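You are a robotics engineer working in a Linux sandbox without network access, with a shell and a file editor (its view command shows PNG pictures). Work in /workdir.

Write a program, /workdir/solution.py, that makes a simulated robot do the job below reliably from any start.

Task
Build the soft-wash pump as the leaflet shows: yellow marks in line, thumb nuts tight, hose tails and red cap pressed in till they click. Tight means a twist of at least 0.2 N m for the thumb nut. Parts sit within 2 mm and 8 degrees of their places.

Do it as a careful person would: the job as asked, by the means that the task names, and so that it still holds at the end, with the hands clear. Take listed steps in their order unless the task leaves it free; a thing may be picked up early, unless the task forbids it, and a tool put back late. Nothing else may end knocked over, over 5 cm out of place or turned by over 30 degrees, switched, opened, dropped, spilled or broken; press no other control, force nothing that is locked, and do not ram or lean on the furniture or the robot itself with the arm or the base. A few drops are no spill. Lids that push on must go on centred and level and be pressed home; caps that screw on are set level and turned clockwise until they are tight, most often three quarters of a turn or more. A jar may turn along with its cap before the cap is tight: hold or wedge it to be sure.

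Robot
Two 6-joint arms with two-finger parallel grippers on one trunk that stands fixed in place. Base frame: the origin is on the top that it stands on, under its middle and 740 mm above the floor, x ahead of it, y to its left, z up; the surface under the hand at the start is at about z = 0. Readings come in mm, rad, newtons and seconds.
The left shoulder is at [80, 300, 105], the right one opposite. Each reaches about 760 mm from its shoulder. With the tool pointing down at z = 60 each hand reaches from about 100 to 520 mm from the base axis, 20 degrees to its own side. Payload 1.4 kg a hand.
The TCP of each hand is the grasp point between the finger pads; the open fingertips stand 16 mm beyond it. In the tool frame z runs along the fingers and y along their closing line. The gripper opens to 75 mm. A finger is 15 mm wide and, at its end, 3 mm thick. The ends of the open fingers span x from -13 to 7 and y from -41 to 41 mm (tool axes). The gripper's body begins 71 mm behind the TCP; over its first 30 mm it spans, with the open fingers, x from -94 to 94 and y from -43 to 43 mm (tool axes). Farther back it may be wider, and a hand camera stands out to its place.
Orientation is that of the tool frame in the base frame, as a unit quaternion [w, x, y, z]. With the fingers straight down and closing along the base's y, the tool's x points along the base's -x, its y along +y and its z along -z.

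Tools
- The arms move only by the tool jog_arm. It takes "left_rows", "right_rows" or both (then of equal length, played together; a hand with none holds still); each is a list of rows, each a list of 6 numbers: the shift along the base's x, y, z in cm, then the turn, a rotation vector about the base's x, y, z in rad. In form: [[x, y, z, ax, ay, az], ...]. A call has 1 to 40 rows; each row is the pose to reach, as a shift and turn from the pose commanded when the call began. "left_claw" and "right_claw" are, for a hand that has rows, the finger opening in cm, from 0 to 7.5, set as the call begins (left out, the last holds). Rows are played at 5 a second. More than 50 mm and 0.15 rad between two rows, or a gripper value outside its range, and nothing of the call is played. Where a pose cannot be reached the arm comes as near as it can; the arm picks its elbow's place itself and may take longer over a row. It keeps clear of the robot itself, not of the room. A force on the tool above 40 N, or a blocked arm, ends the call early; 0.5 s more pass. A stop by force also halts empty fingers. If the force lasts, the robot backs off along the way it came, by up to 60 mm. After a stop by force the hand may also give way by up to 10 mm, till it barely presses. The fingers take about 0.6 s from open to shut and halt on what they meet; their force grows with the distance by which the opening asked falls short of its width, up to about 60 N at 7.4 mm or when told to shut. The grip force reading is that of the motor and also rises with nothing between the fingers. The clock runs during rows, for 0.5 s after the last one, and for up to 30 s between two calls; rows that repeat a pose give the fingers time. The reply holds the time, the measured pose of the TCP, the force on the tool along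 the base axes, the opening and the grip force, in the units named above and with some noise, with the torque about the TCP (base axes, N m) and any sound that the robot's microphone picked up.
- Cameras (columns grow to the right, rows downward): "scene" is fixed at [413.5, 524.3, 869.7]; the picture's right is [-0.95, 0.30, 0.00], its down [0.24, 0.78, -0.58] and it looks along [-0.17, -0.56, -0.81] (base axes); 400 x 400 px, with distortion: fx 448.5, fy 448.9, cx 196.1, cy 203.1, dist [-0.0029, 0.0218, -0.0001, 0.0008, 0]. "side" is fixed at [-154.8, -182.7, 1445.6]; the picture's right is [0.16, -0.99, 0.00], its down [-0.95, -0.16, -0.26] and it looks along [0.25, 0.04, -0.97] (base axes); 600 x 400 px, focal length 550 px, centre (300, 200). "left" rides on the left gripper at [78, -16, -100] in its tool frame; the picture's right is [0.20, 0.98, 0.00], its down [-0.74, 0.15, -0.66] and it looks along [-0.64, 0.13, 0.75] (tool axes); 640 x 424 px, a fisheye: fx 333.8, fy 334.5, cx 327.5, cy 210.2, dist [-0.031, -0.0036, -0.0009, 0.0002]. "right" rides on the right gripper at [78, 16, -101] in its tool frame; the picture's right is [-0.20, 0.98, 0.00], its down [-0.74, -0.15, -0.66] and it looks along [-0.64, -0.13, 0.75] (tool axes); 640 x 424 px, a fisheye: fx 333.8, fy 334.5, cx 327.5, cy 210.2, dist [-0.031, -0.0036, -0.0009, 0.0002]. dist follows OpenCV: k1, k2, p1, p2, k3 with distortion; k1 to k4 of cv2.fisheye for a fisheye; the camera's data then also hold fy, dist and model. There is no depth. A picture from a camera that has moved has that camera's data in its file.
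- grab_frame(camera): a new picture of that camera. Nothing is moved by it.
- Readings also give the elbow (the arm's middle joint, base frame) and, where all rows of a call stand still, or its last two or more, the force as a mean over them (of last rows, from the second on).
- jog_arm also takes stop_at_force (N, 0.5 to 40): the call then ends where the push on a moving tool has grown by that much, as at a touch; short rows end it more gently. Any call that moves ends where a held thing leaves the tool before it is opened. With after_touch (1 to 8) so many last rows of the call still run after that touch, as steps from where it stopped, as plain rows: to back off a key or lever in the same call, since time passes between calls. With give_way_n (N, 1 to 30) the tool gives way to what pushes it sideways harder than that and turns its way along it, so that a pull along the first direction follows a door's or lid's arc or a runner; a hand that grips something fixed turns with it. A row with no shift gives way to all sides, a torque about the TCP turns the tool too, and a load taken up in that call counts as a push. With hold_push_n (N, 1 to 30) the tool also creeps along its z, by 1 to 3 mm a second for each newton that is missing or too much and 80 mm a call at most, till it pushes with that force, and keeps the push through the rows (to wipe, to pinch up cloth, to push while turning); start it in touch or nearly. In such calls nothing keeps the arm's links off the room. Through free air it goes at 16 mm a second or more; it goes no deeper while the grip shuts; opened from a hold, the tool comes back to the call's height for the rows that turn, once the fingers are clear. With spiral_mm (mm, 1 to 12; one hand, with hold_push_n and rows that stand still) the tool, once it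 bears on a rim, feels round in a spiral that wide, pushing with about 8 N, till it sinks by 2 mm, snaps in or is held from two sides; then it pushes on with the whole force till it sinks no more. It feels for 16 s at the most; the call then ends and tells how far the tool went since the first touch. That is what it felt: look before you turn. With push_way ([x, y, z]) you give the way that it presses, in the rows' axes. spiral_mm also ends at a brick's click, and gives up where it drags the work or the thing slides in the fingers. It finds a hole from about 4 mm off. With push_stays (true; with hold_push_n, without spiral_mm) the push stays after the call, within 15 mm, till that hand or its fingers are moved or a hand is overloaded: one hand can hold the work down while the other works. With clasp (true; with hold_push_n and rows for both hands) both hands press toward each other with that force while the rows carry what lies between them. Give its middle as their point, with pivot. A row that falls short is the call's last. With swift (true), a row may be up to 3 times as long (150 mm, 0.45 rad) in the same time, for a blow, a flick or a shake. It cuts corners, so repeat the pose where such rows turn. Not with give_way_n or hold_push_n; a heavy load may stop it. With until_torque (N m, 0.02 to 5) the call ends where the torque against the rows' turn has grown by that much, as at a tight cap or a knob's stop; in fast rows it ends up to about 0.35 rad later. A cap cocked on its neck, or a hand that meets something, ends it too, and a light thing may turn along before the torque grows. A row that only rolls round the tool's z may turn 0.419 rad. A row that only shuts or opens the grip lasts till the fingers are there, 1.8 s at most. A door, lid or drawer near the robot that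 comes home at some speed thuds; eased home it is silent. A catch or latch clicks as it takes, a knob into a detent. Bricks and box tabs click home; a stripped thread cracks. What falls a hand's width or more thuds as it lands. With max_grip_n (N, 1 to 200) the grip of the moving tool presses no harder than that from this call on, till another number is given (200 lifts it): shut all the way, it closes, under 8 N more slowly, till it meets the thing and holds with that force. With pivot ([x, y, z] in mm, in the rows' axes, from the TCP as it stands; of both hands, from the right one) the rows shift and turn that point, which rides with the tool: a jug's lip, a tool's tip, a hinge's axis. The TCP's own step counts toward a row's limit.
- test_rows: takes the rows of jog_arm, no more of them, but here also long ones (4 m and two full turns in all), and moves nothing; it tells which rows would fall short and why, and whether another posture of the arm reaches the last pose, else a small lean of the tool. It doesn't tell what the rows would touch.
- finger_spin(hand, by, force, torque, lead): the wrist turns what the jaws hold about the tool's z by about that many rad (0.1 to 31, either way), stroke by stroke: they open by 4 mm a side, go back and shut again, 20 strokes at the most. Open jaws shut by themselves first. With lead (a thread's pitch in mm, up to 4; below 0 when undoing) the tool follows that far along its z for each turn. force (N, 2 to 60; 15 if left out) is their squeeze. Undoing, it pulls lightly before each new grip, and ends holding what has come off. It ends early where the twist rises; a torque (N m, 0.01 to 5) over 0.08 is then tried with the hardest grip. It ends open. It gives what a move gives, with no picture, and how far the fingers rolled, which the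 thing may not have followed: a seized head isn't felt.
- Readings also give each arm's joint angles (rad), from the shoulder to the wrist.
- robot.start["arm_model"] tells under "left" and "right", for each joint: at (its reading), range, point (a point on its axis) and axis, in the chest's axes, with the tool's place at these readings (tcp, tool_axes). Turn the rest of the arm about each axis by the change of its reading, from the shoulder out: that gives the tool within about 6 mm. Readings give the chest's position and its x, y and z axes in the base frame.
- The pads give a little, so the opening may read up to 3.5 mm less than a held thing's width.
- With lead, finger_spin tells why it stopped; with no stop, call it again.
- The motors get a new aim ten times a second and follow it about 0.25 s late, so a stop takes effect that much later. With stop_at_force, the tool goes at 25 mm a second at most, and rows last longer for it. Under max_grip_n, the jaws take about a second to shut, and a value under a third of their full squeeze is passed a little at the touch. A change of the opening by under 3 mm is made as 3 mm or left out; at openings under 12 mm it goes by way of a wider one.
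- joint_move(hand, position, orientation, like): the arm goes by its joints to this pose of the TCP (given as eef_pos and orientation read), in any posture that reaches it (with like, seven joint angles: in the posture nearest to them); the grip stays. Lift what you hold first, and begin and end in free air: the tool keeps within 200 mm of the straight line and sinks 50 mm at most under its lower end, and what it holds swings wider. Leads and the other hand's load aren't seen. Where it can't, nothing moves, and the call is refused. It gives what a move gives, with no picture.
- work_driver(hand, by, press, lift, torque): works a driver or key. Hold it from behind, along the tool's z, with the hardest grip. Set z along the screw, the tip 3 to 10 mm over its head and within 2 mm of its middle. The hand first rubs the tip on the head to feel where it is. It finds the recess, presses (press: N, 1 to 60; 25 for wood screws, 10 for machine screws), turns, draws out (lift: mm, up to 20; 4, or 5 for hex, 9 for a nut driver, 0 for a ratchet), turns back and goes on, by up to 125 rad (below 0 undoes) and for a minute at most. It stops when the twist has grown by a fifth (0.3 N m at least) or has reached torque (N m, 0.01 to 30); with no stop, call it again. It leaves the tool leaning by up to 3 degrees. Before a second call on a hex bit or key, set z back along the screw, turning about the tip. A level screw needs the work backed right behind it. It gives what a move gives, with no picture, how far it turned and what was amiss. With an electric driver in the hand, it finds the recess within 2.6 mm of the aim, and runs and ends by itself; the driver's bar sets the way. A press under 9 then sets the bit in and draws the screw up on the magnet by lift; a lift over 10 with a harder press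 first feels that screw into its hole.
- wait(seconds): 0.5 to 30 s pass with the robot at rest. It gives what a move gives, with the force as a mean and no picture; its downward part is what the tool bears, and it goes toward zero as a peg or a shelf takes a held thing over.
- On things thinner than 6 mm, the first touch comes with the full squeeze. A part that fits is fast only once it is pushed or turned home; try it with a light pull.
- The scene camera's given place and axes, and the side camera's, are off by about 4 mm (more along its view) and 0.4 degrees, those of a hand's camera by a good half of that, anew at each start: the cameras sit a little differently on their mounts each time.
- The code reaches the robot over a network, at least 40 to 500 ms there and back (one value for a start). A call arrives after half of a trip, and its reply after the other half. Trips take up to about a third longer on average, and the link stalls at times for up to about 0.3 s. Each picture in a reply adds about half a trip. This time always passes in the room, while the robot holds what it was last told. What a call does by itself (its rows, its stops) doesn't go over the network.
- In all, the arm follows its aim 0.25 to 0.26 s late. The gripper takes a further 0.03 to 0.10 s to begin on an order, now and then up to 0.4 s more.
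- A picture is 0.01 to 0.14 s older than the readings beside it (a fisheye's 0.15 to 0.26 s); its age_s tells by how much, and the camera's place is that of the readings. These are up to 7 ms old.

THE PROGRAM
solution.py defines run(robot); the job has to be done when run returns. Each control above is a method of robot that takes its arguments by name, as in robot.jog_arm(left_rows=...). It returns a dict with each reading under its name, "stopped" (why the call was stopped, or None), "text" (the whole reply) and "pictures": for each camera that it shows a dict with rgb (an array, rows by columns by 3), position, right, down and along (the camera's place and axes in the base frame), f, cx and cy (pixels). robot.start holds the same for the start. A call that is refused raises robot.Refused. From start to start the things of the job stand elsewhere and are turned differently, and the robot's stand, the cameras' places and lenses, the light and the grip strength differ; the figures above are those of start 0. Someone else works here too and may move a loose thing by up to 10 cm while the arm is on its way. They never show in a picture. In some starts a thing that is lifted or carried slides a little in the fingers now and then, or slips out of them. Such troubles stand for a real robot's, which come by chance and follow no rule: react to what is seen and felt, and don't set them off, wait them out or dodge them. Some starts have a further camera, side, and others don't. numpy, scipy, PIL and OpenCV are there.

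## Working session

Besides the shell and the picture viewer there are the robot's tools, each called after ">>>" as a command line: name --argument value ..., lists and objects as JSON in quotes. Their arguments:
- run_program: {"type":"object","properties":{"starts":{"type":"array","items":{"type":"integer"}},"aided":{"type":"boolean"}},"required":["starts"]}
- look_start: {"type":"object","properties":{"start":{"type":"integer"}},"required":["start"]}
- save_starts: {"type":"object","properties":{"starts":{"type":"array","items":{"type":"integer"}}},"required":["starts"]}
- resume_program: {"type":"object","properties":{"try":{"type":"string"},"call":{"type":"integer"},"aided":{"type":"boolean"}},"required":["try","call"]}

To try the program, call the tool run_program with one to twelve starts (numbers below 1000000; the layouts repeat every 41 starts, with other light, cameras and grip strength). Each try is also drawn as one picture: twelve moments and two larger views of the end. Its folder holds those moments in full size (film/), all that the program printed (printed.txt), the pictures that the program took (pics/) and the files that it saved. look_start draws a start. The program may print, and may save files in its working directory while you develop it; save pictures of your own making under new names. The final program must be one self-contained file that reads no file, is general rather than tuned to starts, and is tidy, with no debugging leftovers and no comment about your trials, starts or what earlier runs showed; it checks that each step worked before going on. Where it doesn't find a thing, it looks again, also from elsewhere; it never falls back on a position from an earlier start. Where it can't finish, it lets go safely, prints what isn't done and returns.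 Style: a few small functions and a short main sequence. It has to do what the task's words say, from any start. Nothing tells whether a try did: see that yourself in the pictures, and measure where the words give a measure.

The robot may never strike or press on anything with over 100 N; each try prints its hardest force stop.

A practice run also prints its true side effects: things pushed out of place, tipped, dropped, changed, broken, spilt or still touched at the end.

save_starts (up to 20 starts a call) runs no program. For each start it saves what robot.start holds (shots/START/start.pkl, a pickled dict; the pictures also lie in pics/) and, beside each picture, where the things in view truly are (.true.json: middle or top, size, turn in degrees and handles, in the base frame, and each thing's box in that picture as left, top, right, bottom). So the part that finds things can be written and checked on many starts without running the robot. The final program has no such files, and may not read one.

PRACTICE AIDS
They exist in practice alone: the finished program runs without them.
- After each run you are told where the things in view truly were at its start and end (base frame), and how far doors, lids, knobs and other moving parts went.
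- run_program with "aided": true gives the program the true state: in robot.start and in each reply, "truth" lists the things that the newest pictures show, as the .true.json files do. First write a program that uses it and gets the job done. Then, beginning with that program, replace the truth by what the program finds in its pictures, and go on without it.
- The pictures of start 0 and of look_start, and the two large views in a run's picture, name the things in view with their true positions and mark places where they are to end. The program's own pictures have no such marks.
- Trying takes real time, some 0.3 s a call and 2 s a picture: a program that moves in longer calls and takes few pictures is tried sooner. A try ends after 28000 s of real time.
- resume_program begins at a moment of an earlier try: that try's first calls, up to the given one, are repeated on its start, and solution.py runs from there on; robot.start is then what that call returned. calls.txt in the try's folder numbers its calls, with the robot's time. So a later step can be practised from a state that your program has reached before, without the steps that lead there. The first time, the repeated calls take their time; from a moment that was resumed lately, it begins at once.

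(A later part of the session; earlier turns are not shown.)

>>> run_program --starts '[1,4,13]' --aided true

```text
start 1: the program ran to its end; ended at 294 s after 125 calls; force stops 0; side effects: none; picture: runs/018_start1/film.png
truly, at the start (base frame, mm): cam bearing middle [179.0, -392.0, 6.0], turned 105.0 degrees; drive housing middle [186.0, -170.0, 10.0], turned 59.0 degrees; diaphragm plate middle [162.0, 4.0, 8.0], turned 24.0 degrees; diaphragm piston middle [445.0, -261.0, 8.0], turned -123.0 degrees; inlet valve middle [247.0, -514.0, 8.0], turned 147.0 degrees; diaphragm piston middle [484.0, -247.0, 8.0], turned -161.0 degrees; inlet valve middle [348.0, -555.0, 8.0], turned 116.0 degrees; diaphragm piston middle [481.0, -471.0, 8.0], turned 136.0 degrees; inlet valve middle [483.0, -303.0, 8.0], turned -160.0 degrees; valve plate middle [378.0, -47.0, 15.0], turned -85.0 degrees; outlet valve middle [197.0, -301.0, 8.0], turned -145.0 degrees; pump cover middle [513.0, 192.0, 22.0], turned -58.0 degrees; thumb nut middle [541.0, -476.0, 13.0], turned -109.0 degrees; thumb nut middle [105.0, -449.0, 13.0], turned 34.0 degrees; thumb nut middle [491.0, -562.0, 13.0], turned -87.0 degrees; hose tail middle [549.0, -566.0, 8.0], turned 41.0 degrees
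truly, at the end (base frame, mm): cam bearing middle [179.0, -392.0, 6.0], turned 105.0 degrees; drive housing middle [186.0, -170.0, 10.0], turned 59.0 degrees; diaphragm plate middle [162.0, 4.0, 8.0], turned 24.0 degrees; diaphragm piston middle [445.0, -261.0, 8.0], turned -123.0 degrees; inlet valve middle [247.0, -514.0, 8.0], turned 147.0 degrees; diaphragm piston middle [484.0, -247.0, 8.0], turned -161.0 degrees; inlet valve middle [348.0, -555.0, 8.0], turned 116.0 degrees; diaphragm piston middle [481.0, -471.0, 8.0], turned 136.0 degrees; valve plate middle [378.0, -47.0, 15.0], turned -85.0 degrees; outlet valve middle [197.0, -301.0, 8.0], turned -145.0 degrees; pump cover middle [513.0, 192.0, 22.0], turned -58.0 degrees; thumb nut middle [541.0, -476.0, 13.0], turned -109.0 degrees; thumb nut middle [105.0, -449.0, 13.0], turned 34.0 degrees; thumb nut middle [491.0, -562.0, 13.0], turned -87.0 degrees; hose tail middle [549.0, -566.0, 8.0], turned 41.0 degrees; hose tail middle [451.0, -397.0, 8.0], turned 75.0 degrees
Traceback (most recent call last):
  File "solution.py", line 1563, in run
    _run(_Proxy(robot))
    ~~~~^^^^^^^^^^^^^^^
  File "solution.py", line 1496, in run
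    mount(scene, seat)
    ~~~~~^^^^^^^^^^^^^
  File "solution.py", line 1466, in mount
    pick(scene, arm, thing, grasp)
    ~~~~^^^^^^^^^^^^^^^^^^^^^^^^^^
  File "solution.py", line 1347, in pick
    raise Trouble(f"the {thing.kind} was missed")
<run_path>.Trouble: the bearing was missed

start 4: the program ran to its end; ended at 670 s after 275 calls; force stops 0; side effects: sw piston is still touched; picture: runs/018_start4/film.png
truly, at the start (base frame, mm): cam bearing middle [243.0, 98.0, 6.0], turned -16.0 degrees; drive housing middle [197.0, 423.0, 10.0], turned 74.0 degrees; diaphragm plate middle [375.0, 534.0, 8.0], turned 111.0 degrees; diaphragm piston middle [472.0, 50.0, 8.0], turned -144.0 degrees; inlet valve middle [306.0, 92.0, 8.0], turned 155.0 degrees; diaphragm piston middle [143.0, 223.0, 8.0], turned 22.0 degrees; inlet valve middle [228.0, -142.0, 8.0], turned 132.0 degrees; diaphragm piston middle [252.0, 272.0, 8.0], turned 180.0 degrees; inlet valve middle [183.0, 83.0, 8.0], turned 35.0 degrees; valve plate middle [360.0, 381.0, 15.0], turned -103.0 degrees; outlet valve middle [343.0, -183.0, 8.0], turned -44.0 degrees; pump cover middle [601.0, 462.0, 22.0], turned 92.0 degrees; thumb nut middle [497.0, -125.0, 13.0], turned -162.0 degrees; thumb nut middle [166.0, 173.0, 13.0], turned 41.0 degrees; thumb nut middle [102.0, 115.0, 13.0], turned -70.0 degrees; hose tail middle [465.0, 116.0, 8.0], turned -128.0 degrees
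truly, at the end (base frame, mm): cam bearing middle [356.0, 185.0, 108.0], turned -31.0 degrees; drive housing middle [356.0, 184.0, 112.0], turned -90.0 degrees; diaphragm plate middle [356.0, 184.0, 130.0], turned 30.0 degrees; diaphragm piston middle [379.0, 203.0, 134.0], turned -152.0 degrees; inlet valve middle [306.0, 92.0, 8.0], turned 155.0 degrees; diaphragm piston middle [143.0, 223.0, 8.0], turned 22.0 degrees; inlet valve middle [228.0, -142.0, 8.0], turned 132.0 degrees; diaphragm piston middle [252.0, 272.0, 8.0], turned 180.0 degrees; inlet valve middle [183.0, 83.0, 8.0], turned 35.0 degrees; valve plate middle [360.0, 381.0, 15.0], turned -103.0 degrees; outlet valve middle [343.0, -183.0, 8.0], turned -44.0 degrees; pump cover middle [601.0, 462.0, 22.0], turned 92.0 degrees; thumb nut middle [497.0, -125.0, 13.0], turned -162.0 degrees; thumb nut middle [166.0, 173.0, 13.0], turned 41.0 degrees; thumb nut middle [102.0, 115.0, 13.0], turned -70.0 degrees; hose tail middle [465.0, 116.0, 8.0], turned -128.0 degrees
Traceback (most recent call last):
  File "solution.py", line 1563, in run
    _run(_Proxy(robot))
    ~~~~^^^^^^^^^^^^^^^
  File "solution.py", line 1496, in run
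    mount(scene, seat)
    ~~~~~^^^^^^^^^^^^^
  File "solution.py", line 1468, in mount
    return seat_part(scene, arm, seat)
  File "solution.py", line 1450, in seat_part
    raise Trouble(f"the {seat.kind} did not go in")
<run_path>.Trouble: the piston did not go in

start 13: the program ran to its end; ended at 547 s after 186 calls; force stops 0; side effects: sw bearing is still touched; picture: runs/018_start13/film.png
truly, at the start (base frame, mm): cam bearing middle [243.0, -21.0, 6.0], turned -88.0 degrees; drive housing middle [129.0, 80.0, 10.0], turned 82.0 degrees; diaphragm plate middle [288.0, 305.0, 8.0], turned 83.0 degrees; diaphragm piston middle [132.0, -147.0, 8.0], turned -6.0 degrees; inlet valve middle [232.0, -68.0, 8.0], turned -40.0 degrees; diaphragm piston middle [126.0, -28.0, 8.0], turned 46.0 degrees; inlet valve middle [182.0, -104.0, 8.0], turned -100.0 degrees; diaphragm piston middle [488.0, -348.0, 8.0], turned 75.0 degrees; inlet valve middle [468.0, -24.0, 8.0], turned 143.0 degrees; valve plate middle [448.0, 200.0, 15.0], turned 100.0 degrees; outlet valve middle [515.0, -256.0, 8.0], turned -49.0 degrees; pump cover middle [453.0, 345.0, 22.0], turned -6.0 degrees; thumb nut middle [447.0, -427.0, 13.0], turned 50.0 degrees; thumb nut middle [492.0, -144.0, 13.0], turned 156.0 degrees; thumb nut middle [287.0, 66.0, 13.0], turned -21.0 degrees; hose tail middle [241.0, -256.0, 8.0], turned -144.0 degrees
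truly, at the end (base frame, mm): cam bearing middle [363.0, -26.0, 122.0], turned -69.0 degrees; drive housing middle [129.0, 80.0, 10.0], turned 82.0 degrees; diaphragm plate middle [288.0, 305.0, 8.0], turned 83.0 degrees; diaphragm piston middle [132.0, -147.0, 8.0], turned -6.0 degrees; inlet valve middle [232.0, -68.0, 8.0], turned -40.0 degrees; diaphragm piston middle [126.0, -28.0, 8.0], turned 46.0 degrees; inlet valve middle [182.0, -104.0, 8.0], turned -100.0 degrees; diaphragm piston middle [488.0, -348.0, 8.0], turned 75.0 degrees; inlet valve middle [468.0, -24.0, 8.0], turned 143.0 degrees; valve plate middle [448.0, 200.0, 15.0], turned 100.0 degrees; outlet valve middle [515.0, -256.0, 8.0], turned -49.0 degrees; pump cover middle [453.0, 345.0, 22.0], turned -6.0 degrees; thumb nut middle [447.0, -427.0, 13.0], turned 50.0 degrees; thumb nut middle [492.0, -144.0, 13.0], turned 156.0 degrees; thumb nut middle [287.0, 66.0, 13.0], turned -21.0 degrees; hose tail middle [241.0, -256.0, 8.0], turned -144.0 degrees
Traceback (most recent call last):
  File "solution.py", line 1563, in run
    _run(_Proxy(robot))
    ~~~~^^^^^^^^^^^^^^^
  File "solution.py", line 1496, in run
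    mount(scene, seat)
    ~~~~~^^^^^^^^^^^^^
  File "solution.py", line 1468, in mount
    return seat_part(scene, arm, seat)
  File "solution.py", line 1450, in seat_part
    raise Trouble(f"the {seat.kind} did not go in")
<run_path>.Trouble: the bearing did not go in
```

```bash
cd /workdir; cat > brief.py <<'E'
import sys,glob,re
for d in sorted(glob.glob(f'/workdir/runs/{sys.argv[1]}*')):
    print('==',d.split('/')[-1]); out=''
    for l in open(d+'/notes.txt'):
        w=l.split()
        if 'PLAN' in l: print(out); out=re.sub(r'\s+',' ',l.strip())+' |'
        elif ' peck ' in l: out+=' p'+re.search(r'\[.*?\]',l).group(0).replace('  ',' ').replace('[ ','[')
        elif 'OFFSET' in l: out+=' O(%s)'%','.join(re.search(r'\[(.*?)\]',l).group(1).split()[:3])
        elif ' gap ' in l: out+=' gap'+w[2]
        elif '!' in l and 'stops so far' not in l or 'Trouble' in l or 'Error' in l: out+=' '+l.strip()[:90]
    print(out)
E
python3 brief.py 018
```

```text
== 018_start1

c108 PLAN bearing right [ 179. -392. 6.] 0.62 None 3.46 | c114   ! right hand out of reach, approached as far as the arm can: row 6 (row 6: the arm  c117   ! right hand out of reach, approached as far as the arm can: row 2 (row 2: the arm  c119   ! right hand out of reach, approached as far as the arm can: row 2 (row 2: the arm  c121   ! right hand out of reach, approached as far as the arm can: row 2 (row 2: the arm  gap0.00 raise Trouble(f"the {thing.kind} was missed") <run_path>.Trouble: the bearing was missed
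== 018_start13

c108 PLAN bearing right [243. -21. 6.] 0.75 None 2.71 | gap30.40 O(0.6,-0.7,72.) O(-1.3,3.7,3.9) p[2.5 2.5 1.1] p[1.5 1.5 1.2] p[1.1 -0.1 1.2] p[0. 0.1 1.2] p[1.4 -0.5 1.3] p[1.4 0.1 1.1] p[0.7 1.2 1.1] p[-0.7 -0.8 1.3] O(0.4,0.3,1.) O(0.7,-0.3,4.3) p[3.1 1.8 0.8] p[-0.1 1.2 0.8] p[0.2 0.5 0.8] p[0.2 0.2 0.8] p[0.5 0.9 0.7] p[0.4 0.3 0.8] p[-0.7 -0.2 1. ] p[-0.3 -0.4 0.9] O(-0.1,0.1,1.1) O(-2.7,-0.5,4.3) p[1.7 1.4 0.4] p[2. 3.2 0.5] p[3.2 -0.1 0.8] p[1. 0.5 0.4] p[0.5 0.6 0.4] p[0.1 0.5 0.2] p[0.3 2.6 0.8] p[1. 0.4 0.5] O(-1.2,3.8,0.5) O(1.2,0.7,5.8) p[3.4 1.8 0.6] p[0.8 1.5 0.5] p[-0.6 -0.2 0.4] p[0.4 1.5 0.4] p[0.5 1.4 0.4] p[1.6 -0.1 0.6] p[-0.5 1.1 0.3] p[-0.2 -0.  0.4] O(-1.7,1.4,0.1) O(-2.7,2.8,7.) p[4.1 2.6 2. ] p[1.6 1.6 2.1] p[1.3 1.3 2.3] p[0.7 -0.1 1.8] p[0.4 0.4 2. ] p[0.7 -1.3 2.1] p[1.1 1.5 2.2] p[0.9 0.1 1.9] O(-2.4,2.4,3.3) raise Trouble(f"the {seat.kind} did not go in") <run_path>.Trouble: the bearing did not go in
== 018_start4

c106 PLAN bearing left [243. 98. 6.] 0.75 None 2.93 | gap30.90 O(1.2,-2.,71.) O(0.8,-0.1,6.3) p[1.4 -2.2 -1.2] p[1.1 -1.6 -1.8] p[2.4 -0.5 0.9] p[1.4 0.8 0.8] p[-0.4 -0.2 0.8] p[1. 0. 0.7] p[-0.3 0.5 0.8] p[-0.2 -1.1 0.7] O(-0.1,0.2,1.1) O(-0.4,-0.7,4.3) p[1.2 -0.9 -2.6] O(0.9,-0.6,-2.5) O(2.1,-1.6,-6.5)
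c143 PLAN housing left [197. 423. 10.] 0.50 None 1.62 | gap18.00 O(-2.4,1.,10.) O(1.1,1.4,4.7) p[0.2 -0. -3.9] O(1.,-0.8,-2.7) O(1.1,-0.8,-70.1)
c170 PLAN diaphragm left [375. 534. 8.] 0.50 None 3.33 | gap14.60 O(1.8,0.,17.) O(0.1,0.4,3.6) p[0.7 -0.3 -0.1] p[-0.6 0. -5.5] O(-0.,-0.,-5.5) O(0.3,-0.3,-52.4)
c198 PLAN piston left [472. 50. 7.8] 0.38 None 3.49 | gap16.30 O(-1.1,-2.3,64.5) O(-0.2,0.3,6.1) p[0.5 -0.7 5.3] p[0.3 -0.1 5.2] p[0.3 -1.1 5.4] p[1.4 -0.  5.2] p[1.2 0.4 5.2] p[0.5 0.3 5.4] p[0. -0.1 5.5] p[-0.2 -1.  5.5] O(0.1,-0.1,6.1) O(0.7,-1.6,6.3) p[0.9 -0.6 5.6] p[0.8 -0.7 5.5] p[0.7 -0.4 5.6] p[0.5 -0.4 5.6] p[0.8 0.5 5.7] p[0.2 -0.5 5.7] p[-0. -0.5 5.8] p[0.1 -0.1 5.8] O(0.4,-0.3,6.2) O(0.7,0.7,6.6) p[0.5 0.3 6. ] p[0.3 -0.4 5.9] p[0.6 -0.3 5.9] p[0.6 -0.3 5.9] p[0.2 -0.4 5.9] p[0.3 -0.3 5.9] p[0.1 -0.6 5.8] p[0.3 -0.4 5.9] O(1.,-0.9,6.7) O(1.2,-0.2,6.6) p[1. -0.1 6.1] p[1. -0.4 6.2] p[1.1 -0.  6.1] p[0.6 0.3 6.1] p[0.2 -0.5 5.8] p[-0. -0.3 5.8] p[-1.  0.  6.1] p[-1.2 -0.4 6.1] O(-0.9,-1.,6.9) O(-0.2,-0.6,6.9) p[-0.3 -0.6 6.2] p[-0. -1.1 6.4] p[0.5 -0.7 6.5] p[0.8 0.5 6.4] p[0.9 0.4 6.3] p[0.8 -0.9 6.4] p[1. -0.1 6.3] p[0.7 -1.4 6.3] O(1.6,-0.6,6.7) raise Trouble(f"the {seat.kind} did not go in") <run_path>.Trouble: the piston did not go in
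```

```bash
cd /workdir && ls && wc -l src/* && cat mk.sh && cat t.py && cat aid.py && cat dbg.py
```

```text
__pycache__
aid.py
brief.py
c1.pkl
c1.py
c2.py
c3.py
c4.py
cam.py
dbg.py
dev.py
ed.py
fake.py
fitg.py
fits.py
g1.py
g2.py
g3.pkl
g3.py
g4.py
g5.py
kin.py
mk.sh
mos.py
p1.py
p2.py
pics
q1.py
q2.py
q3.py
q4.py
q5.py
q6.py
q7.py
q8.py
q9.py
runs
shots
show.py
solution.py
src
start0
t.py
t2.py
truth.py
v
xlib.py
   94 src/a_base.py
  130 src/b_shapes.py
  151 src/c_vision.py
   70 src/d_chain.py
  180 src/e_arm.py
  115 src/f_scene.py
   78 src/g_moves.py
   96 src/h_calibration.py
  103 src/i_colour.py
  103 src/j_identify.py
   34 src/k_seats.py
   34 src/k_survey.py
  119 src/l_grasps.py
   90 src/m_handling.py
   72 src/n_seating.py
 1469 total
#!/bin/bash
# mk.sh [test file] [checkpoint]: development build
cd /workdir; cat src/[a-y]_*.py aid.py ${1:-src/z_main.py} dbg.py > solution.py
if [ -n "$2" ]; then echo "SAVED = _zl.decompress(_b64.b64decode('$(python3 -c "import sys,zlib,base64;print(base64.b64encode(zlib.compress(open('$2','rb').read())).decode())")'))" >> solution.py
python3 -c "
import pickle,pickletools
for op,a,_ in pickletools.genops(open('$2','rb').read()):
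    if op.name.startswith('BININT'): print('resume at call',a); break"
else echo "SAVED = None" >> solution.py; fi
python3 -m py_compile solution.py


def run(robot):
    if SAVED: scene = restore(robot, SAVED)
    else:
        scene = Scene(robot)
        find_motor(scene)
        for arm in scene.arms: learn_errors(scene, arm)
        shots = [s for arm in scene.arms[::-1] for s in survey(scene, arm, spots_of(scene, arm))]
        for s in shots: read_hues(scene, s); LOG[s.n]['note'] = 'survey'; LOG[s.n]['others'] = s.others
        find_leaflet(scene, shots)
        truth = robot.start['truth']; truth = truth['things'] if isinstance(truth, dict) else truth
        scene.loose = [t for t in map(thing_of, truth) if t]
        checkpoint(scene, 0)
    for k, seat in enumerate(STEPS[:13]):
        if k >= len(scene.built) - 1:
            mount(scene, seat)
            checkpoint(scene, k + 1)


NAME={'cam bearing':'bearing','diaphragm piston':'piston','inlet valve':'inlet','outlet valve':'outlet','thumb nut':'nut','hose tail':'tail','drive housing':'housing','diaphragm plate':'diaphragm','valve plate':'plate','pump cover':'cover'}
def thing_of(t):
    k = NAME.get(t['name']) or ('cap' if 'cap' in t['name'] else None)
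    if k is None: return None
    yaw = t['yaw'] + (90 if k in PLATES else 180 if k == 'nut' else 0)
    th = Thing(k, SHAPES[k].resting(np.radians(t['tilt']), np.radians(yaw), np.array(t['centre']) * (1, 1, 0)))
    th.frame[2, 3] += t['centre'][2] - th.middle[2] if abs(t['centre'][2] - th.middle[2]) > 2.5 else 0
    return th


import pickle as _pk, traceback as _tb, io as _io, os as _os, base64 as _b64, zlib as _zl
np.set_printoptions(suppress=True, linewidth=200, precision=1)
LOG, MOVES, DEG, NOTES = [], [], np.array([1, 1, 1, 57.3, 57.3, 57.3]), []
_shot = Arm.shot
def _s(self):
    s = _shot(self)
    s.n = len(LOG); CALLS[0] += 1
    LOG.append(dict(h=self.name, angles=s.angles, gap=self.gap, frame=s.frame, errors=self.errors.copy(), t=self.reply['time_s'], masked=np.packbits(s.masked), draw=[], text=[]))
    return s
Arm.shot = _s
CALLS = [0]
def note(shot, *items, draw=()):
    def f(x):
        if isinstance(x, Fit): return 'sh %.2f/%d' % (x.share, x.count)
        if isinstance(x, float): return '%.2f' % x
        return str(x)
    text = ' '.join(map(f, items))
    NOTES.append('c%d ' % CALLS[0] + ('#%d ' % shot.n if shot is not None else '') + text)
    if shot is not None:
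        LOG[shot.n]['text'].append(text); LOG[shot.n]['others'] = getattr(shot, 'others', None)
        for bodies, frame, others in draw:
            view = shot.close_up()[0] if len(bodies) == 1 and bodies[0][0] is not SHAPES['motor'] else shot
            LOG[shot.n]['draw'].append(view.outline([(s, frame @ a) for s, a in bodies], others)[1].astype(np.float32))
            LOG[shot.n].setdefault('fits', []).append(([(next(k for k in SHAPES if SHAPES[k] is s), a) for s, a in bodies], frame))
class _Proxy:
    def __init__(s, r): s.r = r; s.start = r.start; s.Refused = r.Refused
    def __getattr__(s, name):
        fn = getattr(s.r, name)
        if name == 'grab_frame': return fn
        def call(**o):
            rep = fn(**o); CALLS[0] += 1
            if 'truth' in rep: TRUTH[0] = rep['truth']
            for l in rep['text'].split('\n'):
                if l and not (l.startswith(('left_', 'right_', 'time_s', 'chest')) or 'joints allow' in l): note(None, '  !', l[:300])
            return rep
        return call
TRUTH = [None]
_play = Arm.play
def _p(self, path, **o):
    a0, q0 = self.aim, self.angles
    r = _play(self, path, **o)
    MOVES.append(dict(c=CALLS[0], h=self.name, aim0=a0, q0=q0, path=np.array(path), q=self.angles, o=o, force=self.force, moment=self.reply[self.name + '_moment'], gap=self.gap))
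    return r
Arm.play = _p
class _P(_pk.Pickler):
    def persistent_id(s, o):
        if isinstance(o, _Proxy): return 'robot'
        if isinstance(o, type) and globals().get(o.__name__) is o and o.__module__ == Arm.__module__: return 'class ' + o.__name__
        if isinstance(o, Shape):
            for k in SHAPES:
                if SHAPES[k] is o: return 'shape ' + k
        if isinstance(o, Shot): return 'none'
        if isinstance(o, dict) and 'pictures' in o: return 'reply'
def checkpoint(scene, name):
    b = _io.BytesIO(); _P(b).dump((CALLS[0], scene)); open('cp_%s.pkl' % name, 'wb').write(b.getvalue()); note(None, 'CHECKPOINT', name)
def restore(robot, data):
    class U(_pk.Unpickler):
        def persistent_load(s, i): return robot if i == 'robot' else robot.start if i == 'reply' else None if i == 'none' else globals()[i[6:]] if i[0] == 'c' else SHAPES[i[6:]]
    CALLS[0], scene = U(_io.BytesIO(data)).load()
    return scene
_run = run
def run(robot):
    try:
        _run(_Proxy(robot))
    except Exception:
        note(None, _tb.format_exc()); print(_tb.format_exc()[-600:])
    open('notes.txt', 'w').write('\n'.join(NOTES) + '\n')
    _pk.dump(({k: v for k, v in robot.start.items() if k != 'truth'}, LOG, MOVES), open('log.pkl', 'wb'))
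```

```bash
cd /workdir && cat src/a_base.py src/b_shapes.py src/c_vision.py
```

```text
"""Builds the soft-wash pump with two soft arms, guided by the hand cameras.

Lengths are in mm, angles in rad. A pose is a 4 x 4 matrix. The frame of a part has its origin in
the middle of the face that goes down in the pump, and z up along its axis.
"""
import copy
import functools
import itertools
from collections import namedtuple

import cv2
import numpy as np
from scipy.optimize import least_squares
from scipy.spatial.transform import Rotation

HANDS = ("left", "right")
UP = np.array([0.0, 0.0, 1.0])
TOOL_DOWN = np.diag([-1.0, 1.0, -1.0])
THIRD = 2 * np.pi / 3


# ---------------------------------------------------------------- geometry

def rot(vector):
    return cv2.Rodrigues(np.array(vector, float))[0]


def rotvec(matrix):
    return Rotation.from_matrix(matrix).as_rotvec()


def pose(turn=None, place=(0, 0, 0)):
    out = np.eye(4)
    out[:3, :3] = np.eye(3) if turn is None else turn
    out[:3, 3] = place
    return out


def inv(frame):
    return pose(frame[:3, :3].T, -frame[:3, 3] @ frame[:3, :3])


def apply(frame, points):
    return np.asarray(points, float) @ frame[:3, :3].T + frame[:3, 3]


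def shifted(frame, by):
    return pose(frame[:3, :3], frame[:3, 3] + by)


def twisted(frame, twist):
    """The frame shifted by twist[:3] and turned about its own origin by twist[3:]."""
    return pose(rot(twist[3:]) @ frame[:3, :3], frame[:3, 3] + twist[:3])


def between(start, end):
    return np.r_[end[:3, 3] - start[:3, 3], rotvec(end[:3, :3] @ start[:3, :3].T)]


def turned(frame, vector, about):
    return pose(rot(vector), about) @ shifted(frame, -np.asarray(about, float))


def unit(vector):
    return vector / (np.linalg.norm(vector, axis=-1, keepdims=True) + 1e-12)


def polar(radius, angle, height=0.0):
    return np.array([radius * np.cos(angle), radius * np.sin(angle), height])


def heading(vector):
    return np.arctan2(vector[1], vector[0])


def wrap(angle, period=2 * np.pi):
    return (angle + period / 2) % period - period / 2


def standing(place, yaw=0.0):
    return pose(rot(UP * yaw), place)


def aligned(frame, axis):
    """The frame turned the shortest way about its origin so that its z lies along the axis."""
    cross = np.cross(frame[:3, 2], axis)
    angle = np.arctan2(np.linalg.norm(cross), frame[:3, 2] @ axis)
    way = unit(cross) if np.linalg.norm(cross) > 1e-9 else frame[:3, 0]
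    return twisted(frame, np.r_[0, 0, 0, way * angle])


def lean(frame):
    return np.arccos(np.clip(frame[2, 2], -1, 1))


# ---------------------------------------------------------------- the parts

class Shape:
    """A body made of upright cylinders (x, y, low, high, radius) with round holes (x, y, height, radius)."""

    def __init__(self, solids, holes=(), bore=0.0):
        self.solids = np.array(solids, float)
        self.bore = bore
        self.radius = (np.hypot(*self.solids[:, :2].T) + self.solids[:, 4]).max()
        self.height = self.solids[:, 3].max()
        rims = [(x, y, z, r) for x, y, low, high, r in solids for z in (low, high)] + list(holes)
        points, tangents = [], []
        for x, y, z, r in rims:
            angles = np.linspace(0, 2 * np.pi, int(12 + 2 * r), endpoint=False)
            points += [polar(r, a, z) + (x, y, 0) for a in angles]
            tangents += [polar(1, a + np.pi / 2) for a in angles]
        self.rims, self.tangents = np.array(points), np.array(tangents)

    def edges(self, eye):
        """Points and directions of the rims and of the outline seen from the eye."""
        points, tangents = [self.rims], [self.tangents]
        for x, y, low, high, r in self.solids:
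            away = eye[:2] - (x, y)
            spread = np.arccos(min(1.0, r / (np.hypot(*away) + 1e-6)))
            count = int(2 + (high - low) / 2)
            rise = np.outer(low + (high - low) * (np.arange(count) + 0.5) / count, UP)
            for side in (-1, 1):
                points.append(polar(r, heading(away) + side * spread) + (x, y, 0) + rise)
                tangents.append(np.tile(UP, (count, 1)))
        return np.vstack(points), np.vstack(tangents)

    def hides(self, eye, points, skin=0.35):
        """Which of the points lie behind or inside the body, seen from the eye."""
        x, y, low, high, r = self.solids.T
        way = points - eye
        way[:, 2] = np.where(np.abs(way[:, 2]) < 1e-6, 1e-6, way[:, 2])
        square = (way[:, :2] ** 2).sum(1)[:, None] + 1e-9
        middle = -(way[:, :1] * (eye[0] - x) + way[:, 1:2] * (eye[1] - y)) / square
        miss = ((eye[0] - x) ** 2 + (eye[1] - y) ** 2) / square - middle ** 2
        half = np.sqrt(np.maximum((r - skin) ** 2 / square - miss, 0))
        ends = (low + skin - eye[2]) / way[:, 2:], (high - skin - eye[2]) / way[:, 2:]
        enter = np.maximum(np.maximum(middle - half, np.minimum(*ends)), 0)
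        leave = np.minimum(np.minimum(middle + half, np.maximum(*ends)), 1)
        hit = enter < leave
        if self.bore:
            free = np.sqrt(np.maximum((self.bore + skin) ** 2 / square - miss, 0))
            hit &= (enter < middle - free) | (leave > middle + free)
        return hit.any(1)

    def resting(self, tilt, yaw, place):
        """The body's frame when it rests at this tilt with its middle over the place."""
        turn = rot(UP * yaw) @ rot((0, tilt, 0))
        return pose(turn, place - turn[:, 2] * (1, 1, 0) * self.height / 2 - UP * (self.rims @ turn[2]).min())

    def balls(self, frame):
        """Balls (x, y, z, radius) along the body's rims, placed by the frame."""
        points = apply(frame, self.rims[::6])
        return np.c_[points, np.ones(len(points))]

    def distance(self, points):
        x, y, low, high, r = self.solids.T
        out = np.hypot(points[..., :1] - x, points[..., 1:2] - y)
        out = np.maximum(out - r, self.bore - out) if self.bore else out - r
        over = np.maximum(points[..., 2:] - high, low - points[..., 2:])
        return (np.hypot(np.maximum(out, 0), np.maximum(over, 0)) + np.minimum(np.maximum(out, over), 0)).min(-1)


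class Block:
    """A convex body: a box, with further faces (normal, point) cut off."""

    def __init__(self, low, high, *cuts):
        faces = [(e, high) for e in np.eye(3)] + [(-e, low) for e in np.eye(3)] + list(cuts)
        self.normals = unit(np.array([normal for normal, _ in faces], float))
        self.offsets = (self.normals * [point for _, point in faces]).sum(1)

    def distance(self, points):
        return (points @ self.normals.T - self.offsets).max(-1)

    def hides(self, eye, points, skin=0.0):
        height, rate = self.offsets - skin - self.normals @ eye, (points - eye) @ self.normals.T + 1e-9
        enter = np.where(rate < 0, height / rate, 0).max(1).clip(0)
        return enter < np.where(rate > 0, height / rate, 1).min(1).clip(None, 1)


def ring(radius, first, *rest, count=3):
    return [(*polar(radius, first + k * THIRD)[:2], *rest) for k in range(count)]


def stack(*steps):
    """Cylinders on one axis, from (height, radius) pairs going up."""
    tops = np.cumsum([height for height, _ in steps])
    return [(0, 0, top - height, top, radius) for top, (height, radius) in zip(tops, steps)]


STUD_CIRCLE, STUD_TOP = 43.0, 70.5
SHAPES = {
    "motor": Shape([(0, 0, -10, 0, 52), (0, 0, 0, 12.5, 4.9)] + ring(STUD_CIRCLE, 0, 0, STUD_TOP, 2.6)),
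    "housing": Shape(stack((20, 52)), ring(STUD_CIRCLE, 0, 20, 3.25) + [(0, 0, 20, 34), (0, 0, 0, 34)], bore=34),
    "diaphragm": Shape(stack((6, 52), (10, 7.9)), ring(STUD_CIRCLE, 0, 6, 3.3) + ring(25, THIRD / 2, 6, 5.85)),
    "plate": Shape(stack((20, 52), (10, 10.9)),
                   ring(STUD_CIRCLE, 0, 20, 3.3) + ring(25, THIRD / 2, 20, 6.25) + [(0, 0, 30, 6.4)]),
    "cover": Shape(stack((20, 52), (16, 19), (8, 6.9)) + ring(37, -THIRD / 2, 20, 30.5, 9.9, count=2),
                   ring(STUD_CIRCLE, 0, 20, 3.3) + ring(37, -THIRD / 2, 30.5, 5.8, count=2)),
    "bearing": Shape(stack((12, 16)), [(0, 0, 12, r) for r in (5.3, 8.3, 13.45)], bore=5.3),
    "piston": Shape(stack((6, 5.1), (9.7, 8.9)), [(0, 0, 15.7, 5.4)]),
    "inlet": Shape(stack((6, 5.25), (10, 7.7))),
    "outlet": Shape(stack((6, 5.25), (10, 7.7))),
    "nut": Shape(stack((20, 5.85), (12, 12.8)), [(0, 0, 0, 3.2), (0, 0, 32, 3.2)]),
    "tail": Shape(stack((10, 5.1), (12, 8.25), (20, 5.7))),
    "cap": Shape(stack((22, 15))),
}

# For each kind: its hue, how many there are, and the tilts at which it can rest on the bench.
Kind = namedtuple("Kind", "hue count rests")
LEVEL, FLIPPED = np.pi / 2, np.pi
KINDS = {
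    "housing": Kind("grey", 1, [0]),
    "diaphragm": Kind("orange", 1, [0]),
    "plate": Kind("grey", 1, [0]),
    "cover": Kind("blue", 1, [0]),
    "bearing": Kind("red", 1, [0, LEVEL]),
    "piston": Kind("grey", 3, [0, LEVEL, FLIPPED]),
    "inlet": Kind("green", 3, [0, LEVEL, FLIPPED]),
    "outlet": Kind("blue", 1, [0, LEVEL, FLIPPED]),
    "nut": Kind("brass", 3, [0, 1.24, LEVEL, FLIPPED]),
    "tail": Kind("grey", 2, [0, 1.71]),
    "cap": Kind("red", 1, [0, LEVEL, FLIPPED]),
}
PLATES = ("housing", "diaphragm", "plate", "cover")

# ---------------------------------------------------------------- pictures

class Shot:
    """A picture of a hand camera, with the pose from which it was taken."""

    def __init__(self, picture):
        self.rgb = cv2.GaussianBlur(picture["rgb"].astype(np.float32), (0, 0), 0.7)
        self.focal = np.array([picture["f"], picture["fy"]])
        self.centre = np.array([picture["cx"], picture["cy"]])
        self.bend = np.r_[np.array(picture["dist"])[::-1], 1.0]
        axes = np.array([picture["right"], picture["down"], picture["along"]]).T
        self.read = pose(Rotation.from_matrix(axes).as_matrix(), picture["position"])
        self.frame = self.read
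        self.masked = np.zeros(self.rgb.shape[:2], bool)
        self.arm = self.angles = self.hues = None

    def placed(self):
        """Sets the camera's pose by what is now known of the arm's errors."""
        self.frame = self.arm.tool(self.angles) @ self.arm.lens()
        return self

    def close_up(self):
        """The same shot for things between the fingers, and the fingers as bodies that may hide them."""
        view, tool = copy.copy(self), self.arm.tool(self.angles)
        view.masked = np.zeros_like(self.masked)
        return view, [(block, tool @ at) for block, at in self.arm.fingers(self.gap + 1)]

    def project(self, points):
        local = apply(inv(self.frame), np.atleast_2d(points))
        angle = np.arctan2(np.hypot(local[:, 0], local[:, 1]), local[:, 2])
        angle = np.minimum(angle, 1.5)
        return unit(local[:, :2]) * (angle * np.polyval(self.bend, angle ** 2))[:, None] * self.focal + self.centre

    def rays(self, pixels):
        flat = (np.atleast_2d(pixels) - self.centre) / self.focal
        angle = size = np.hypot(flat[:, 0], flat[:, 1])
        for _ in range(6):
            angle = size / np.polyval(self.bend, angle ** 2)
        return np.c_[unit(flat) * np.sin(angle)[:, None], np.cos(angle)] @ self.frame[:3, :3].T

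    def on_level(self, pixels, height):
        rays = self.rays(pixels)
        return self.frame[:3, 3] + rays * ((height - self.frame[2, 3]) / np.minimum(rays[:, 2:], -1e-3))

    def shows(self, pixels):
        rows, columns = self.masked.shape
        column, row = np.round(pixels).astype(int).T
        inside = (column > 2) & (column < columns - 3) & (row > 2) & (row < rows - 3)
        inside &= np.hypot(*((pixels - self.centre) / self.focal).T) < 0.97
        return inside & ~self.masked[row.clip(0, rows - 1), column.clip(0, columns - 1)]

    def sample(self, pixels, image=None):
        pixels = pixels.astype(np.float32)
        return cv2.remap(self.rgb if image is None else image, pixels[..., 0], pixels[..., 1], cv2.INTER_CUBIC,
                         borderMode=cv2.BORDER_REPLICATE)

    def outline(self, bodies, others=()):
        """The edges of the bodies that are in view: their points, pixels and normals in the picture."""
        eye = self.frame[:3, 3]
        found = [(frame, *shape.edges(apply(inv(frame), eye))) for shape, frame in bodies]
        points = np.vstack([apply(frame, p) for frame, p, _ in found])
        tangents = np.vstack([t @ frame[:3, :3].T for frame, _, t in found])
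        pixels = self.project(points)
        seen = self.shows(pixels)
        for group, skin in ((bodies, 0.35), (others, -1.5)):
            for shape, frame in group:
                seen[seen] = ~shape.hides(apply(inv(frame), eye), apply(inv(frame), points[seen]), skin)
        along = unit(self.project(points[seen] + 0.1 * tangents[seen]) - pixels[seen])
        return points[seen], pixels[seen], along[:, ::-1] * (-1, 1)

    def nearest_edges(self, pixels, normals, reach):
        """Along each normal, the offset to the most likely edge and how strong that edge is."""
        steps = np.arange(-reach - 1, reach + 1.01, 0.5)
        line = pixels[:, None] + steps[:, None] * normals[:, None]
        side = (normals[:, ::-1] * (-1, 1))[:, None]
        profile = sum(self.sample(line + k * side) for k in (-1.2, 0, 1.2)) / 3
        slope = np.linalg.norm(profile[:, 2:] - profile[:, :-2], axis=2)
        before, at, after = slope[:, :-2], slope[:, 1:-1], slope[:, 2:]
        merit = ((at > before) & (at >= after)) * np.minimum(at, 20) * np.exp(-(steps[2:-2] / reach) ** 2)
        best = np.arange(len(pixels)), merit.argmax(1)
        fine = 0.25 * (before - after)[best] / np.minimum((before + after - 2 * at)[best], -1e-6)
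        return steps[2:-2][best[1]] + fine.clip(-0.25, 0.25), at[best] * (merit[best] > 0)

    def best_shift(self, pixels, normals, reach, slack=3):
        """The shift of an outline at which it meets the most edges that run its way, and its score."""
        low = np.floor(pixels.min(0)).astype(int) - reach - 4
        size = np.ceil(pixels.max(0)).astype(int) + reach + 5 - low
        window = cv2.warpAffine(self.rgb, np.c_[np.eye(2), -low], tuple(size), borderMode=cv2.BORDER_REPLICATE)
        dx, dy = (cv2.Sobel(window, -1, *order, scale=0.125) for order in ((1, 0), (0, 1)))
        xx, xy, yy = (dx * dx).sum(2), (dx * dy).sum(2), (dy * dy).sum(2)
        strength, way = np.sqrt(xx + yy), 0.5 * np.arctan2(2 * xy, xx - yy)
        strength = strength / (strength + 4)
        bins = np.round(np.arctan2(normals[:, 1], normals[:, 0]) * 12 / np.pi).astype(int) % 12
        total = np.zeros((2 * reach + 1,) * 2, np.float32)
        for k in np.unique(bins):
            match = strength * np.cos(way - k * np.pi / 12) ** 8
            match = cv2.blur(cv2.dilate(match, np.ones((slack, slack))), (3, 3))
            for column, row in np.round(pixels[bins == k] - low).astype(int):
                total += match[row - reach:row + reach + 1, column - reach:column + reach + 1]
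        row, column = np.unravel_index(total.argmax(), total.shape)
        return np.array([column - reach, row - reach]), total.max() / len(pixels)


class Fit:
    """A pose found in pictures, what they tell about it, and the share of edges that were met."""

    def __init__(self, frame, information, share, count):
        self.frame, self.information, self.share, self.count = frame, information, share, count


def fit_edges(shots, bodies, frame, spread, reaches=(6, 4, 3, 2, 2), others=(), guess=None):
    """Moves the frame, in which the bodies are given, till their edges lie on those of the pictures.

    spread is how far the frame may be from the guess: six standard deviations or an information matrix.
    """
    guess = frame if guess is None else guess
    prior = spread if np.ndim(spread) == 2 else np.diag(np.array(spread, float) ** -2)
    for reach in reaches:
        rows, offsets, strengths = [], [], []
        for shot in shots:
            points, pixels, normals = shot.outline([(shape, frame @ at) for shape, at in bodies], others)
            if len(points):
                offset, strength = shot.nearest_edges(pixels, normals, reach)
                slope = np.stack([((shot.project(points + 0.1 * e) - pixels) * normals).sum(1) * 10
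                                  for e in np.eye(3)], 1)
                rows.append(np.c_[slope, np.cross(points - frame[:3, 3], slope)])
                offsets.append(offset)
                strengths.append(strength)
        if sum(map(len, offsets)) < 8:
            return Fit(frame, np.zeros((6, 6)), 0.0, 0)
        rows, offsets, strengths = np.vstack(rows), np.concatenate(offsets), np.concatenate(strengths)
        step, pull = np.zeros(6), prior @ between(frame, guess)
        for soft in (1.0, 0.6, 0.35, 0.25, 0.25):
            misses = offsets - rows @ step
            weights = np.clip((strengths - 2) / 8, 0, 1) / (1 + (misses / (soft * reach)) ** 2) ** 2
            information = rows.T @ (rows * weights[:, None])
            step = np.linalg.solve(information + prior, rows.T @ (weights * offsets) + pull)
        frame = twisted(frame, step)
    return Fit(frame, information, np.mean((np.abs(misses) < 0.9) & (strengths > 2.5)), len(misses))


def search_edges(shot, bodies, frame, reach, others=(), slack=3):
    """The frame swung about the camera to where the bodies' edges match best, and the score there."""
    _, pixels, normals = shot.outline([(shape, frame @ at) for shape, at in bodies], others)
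    if len(pixels) < 8:
        return frame, 0.0
    shift, score = shot.best_shift(pixels, normals, reach, slack)
    old, new = shot.rays([pixels.mean(0), pixels.mean(0) + shift])
    return turned(frame, np.cross(old, new), shot.frame[:3, 3]), score
```

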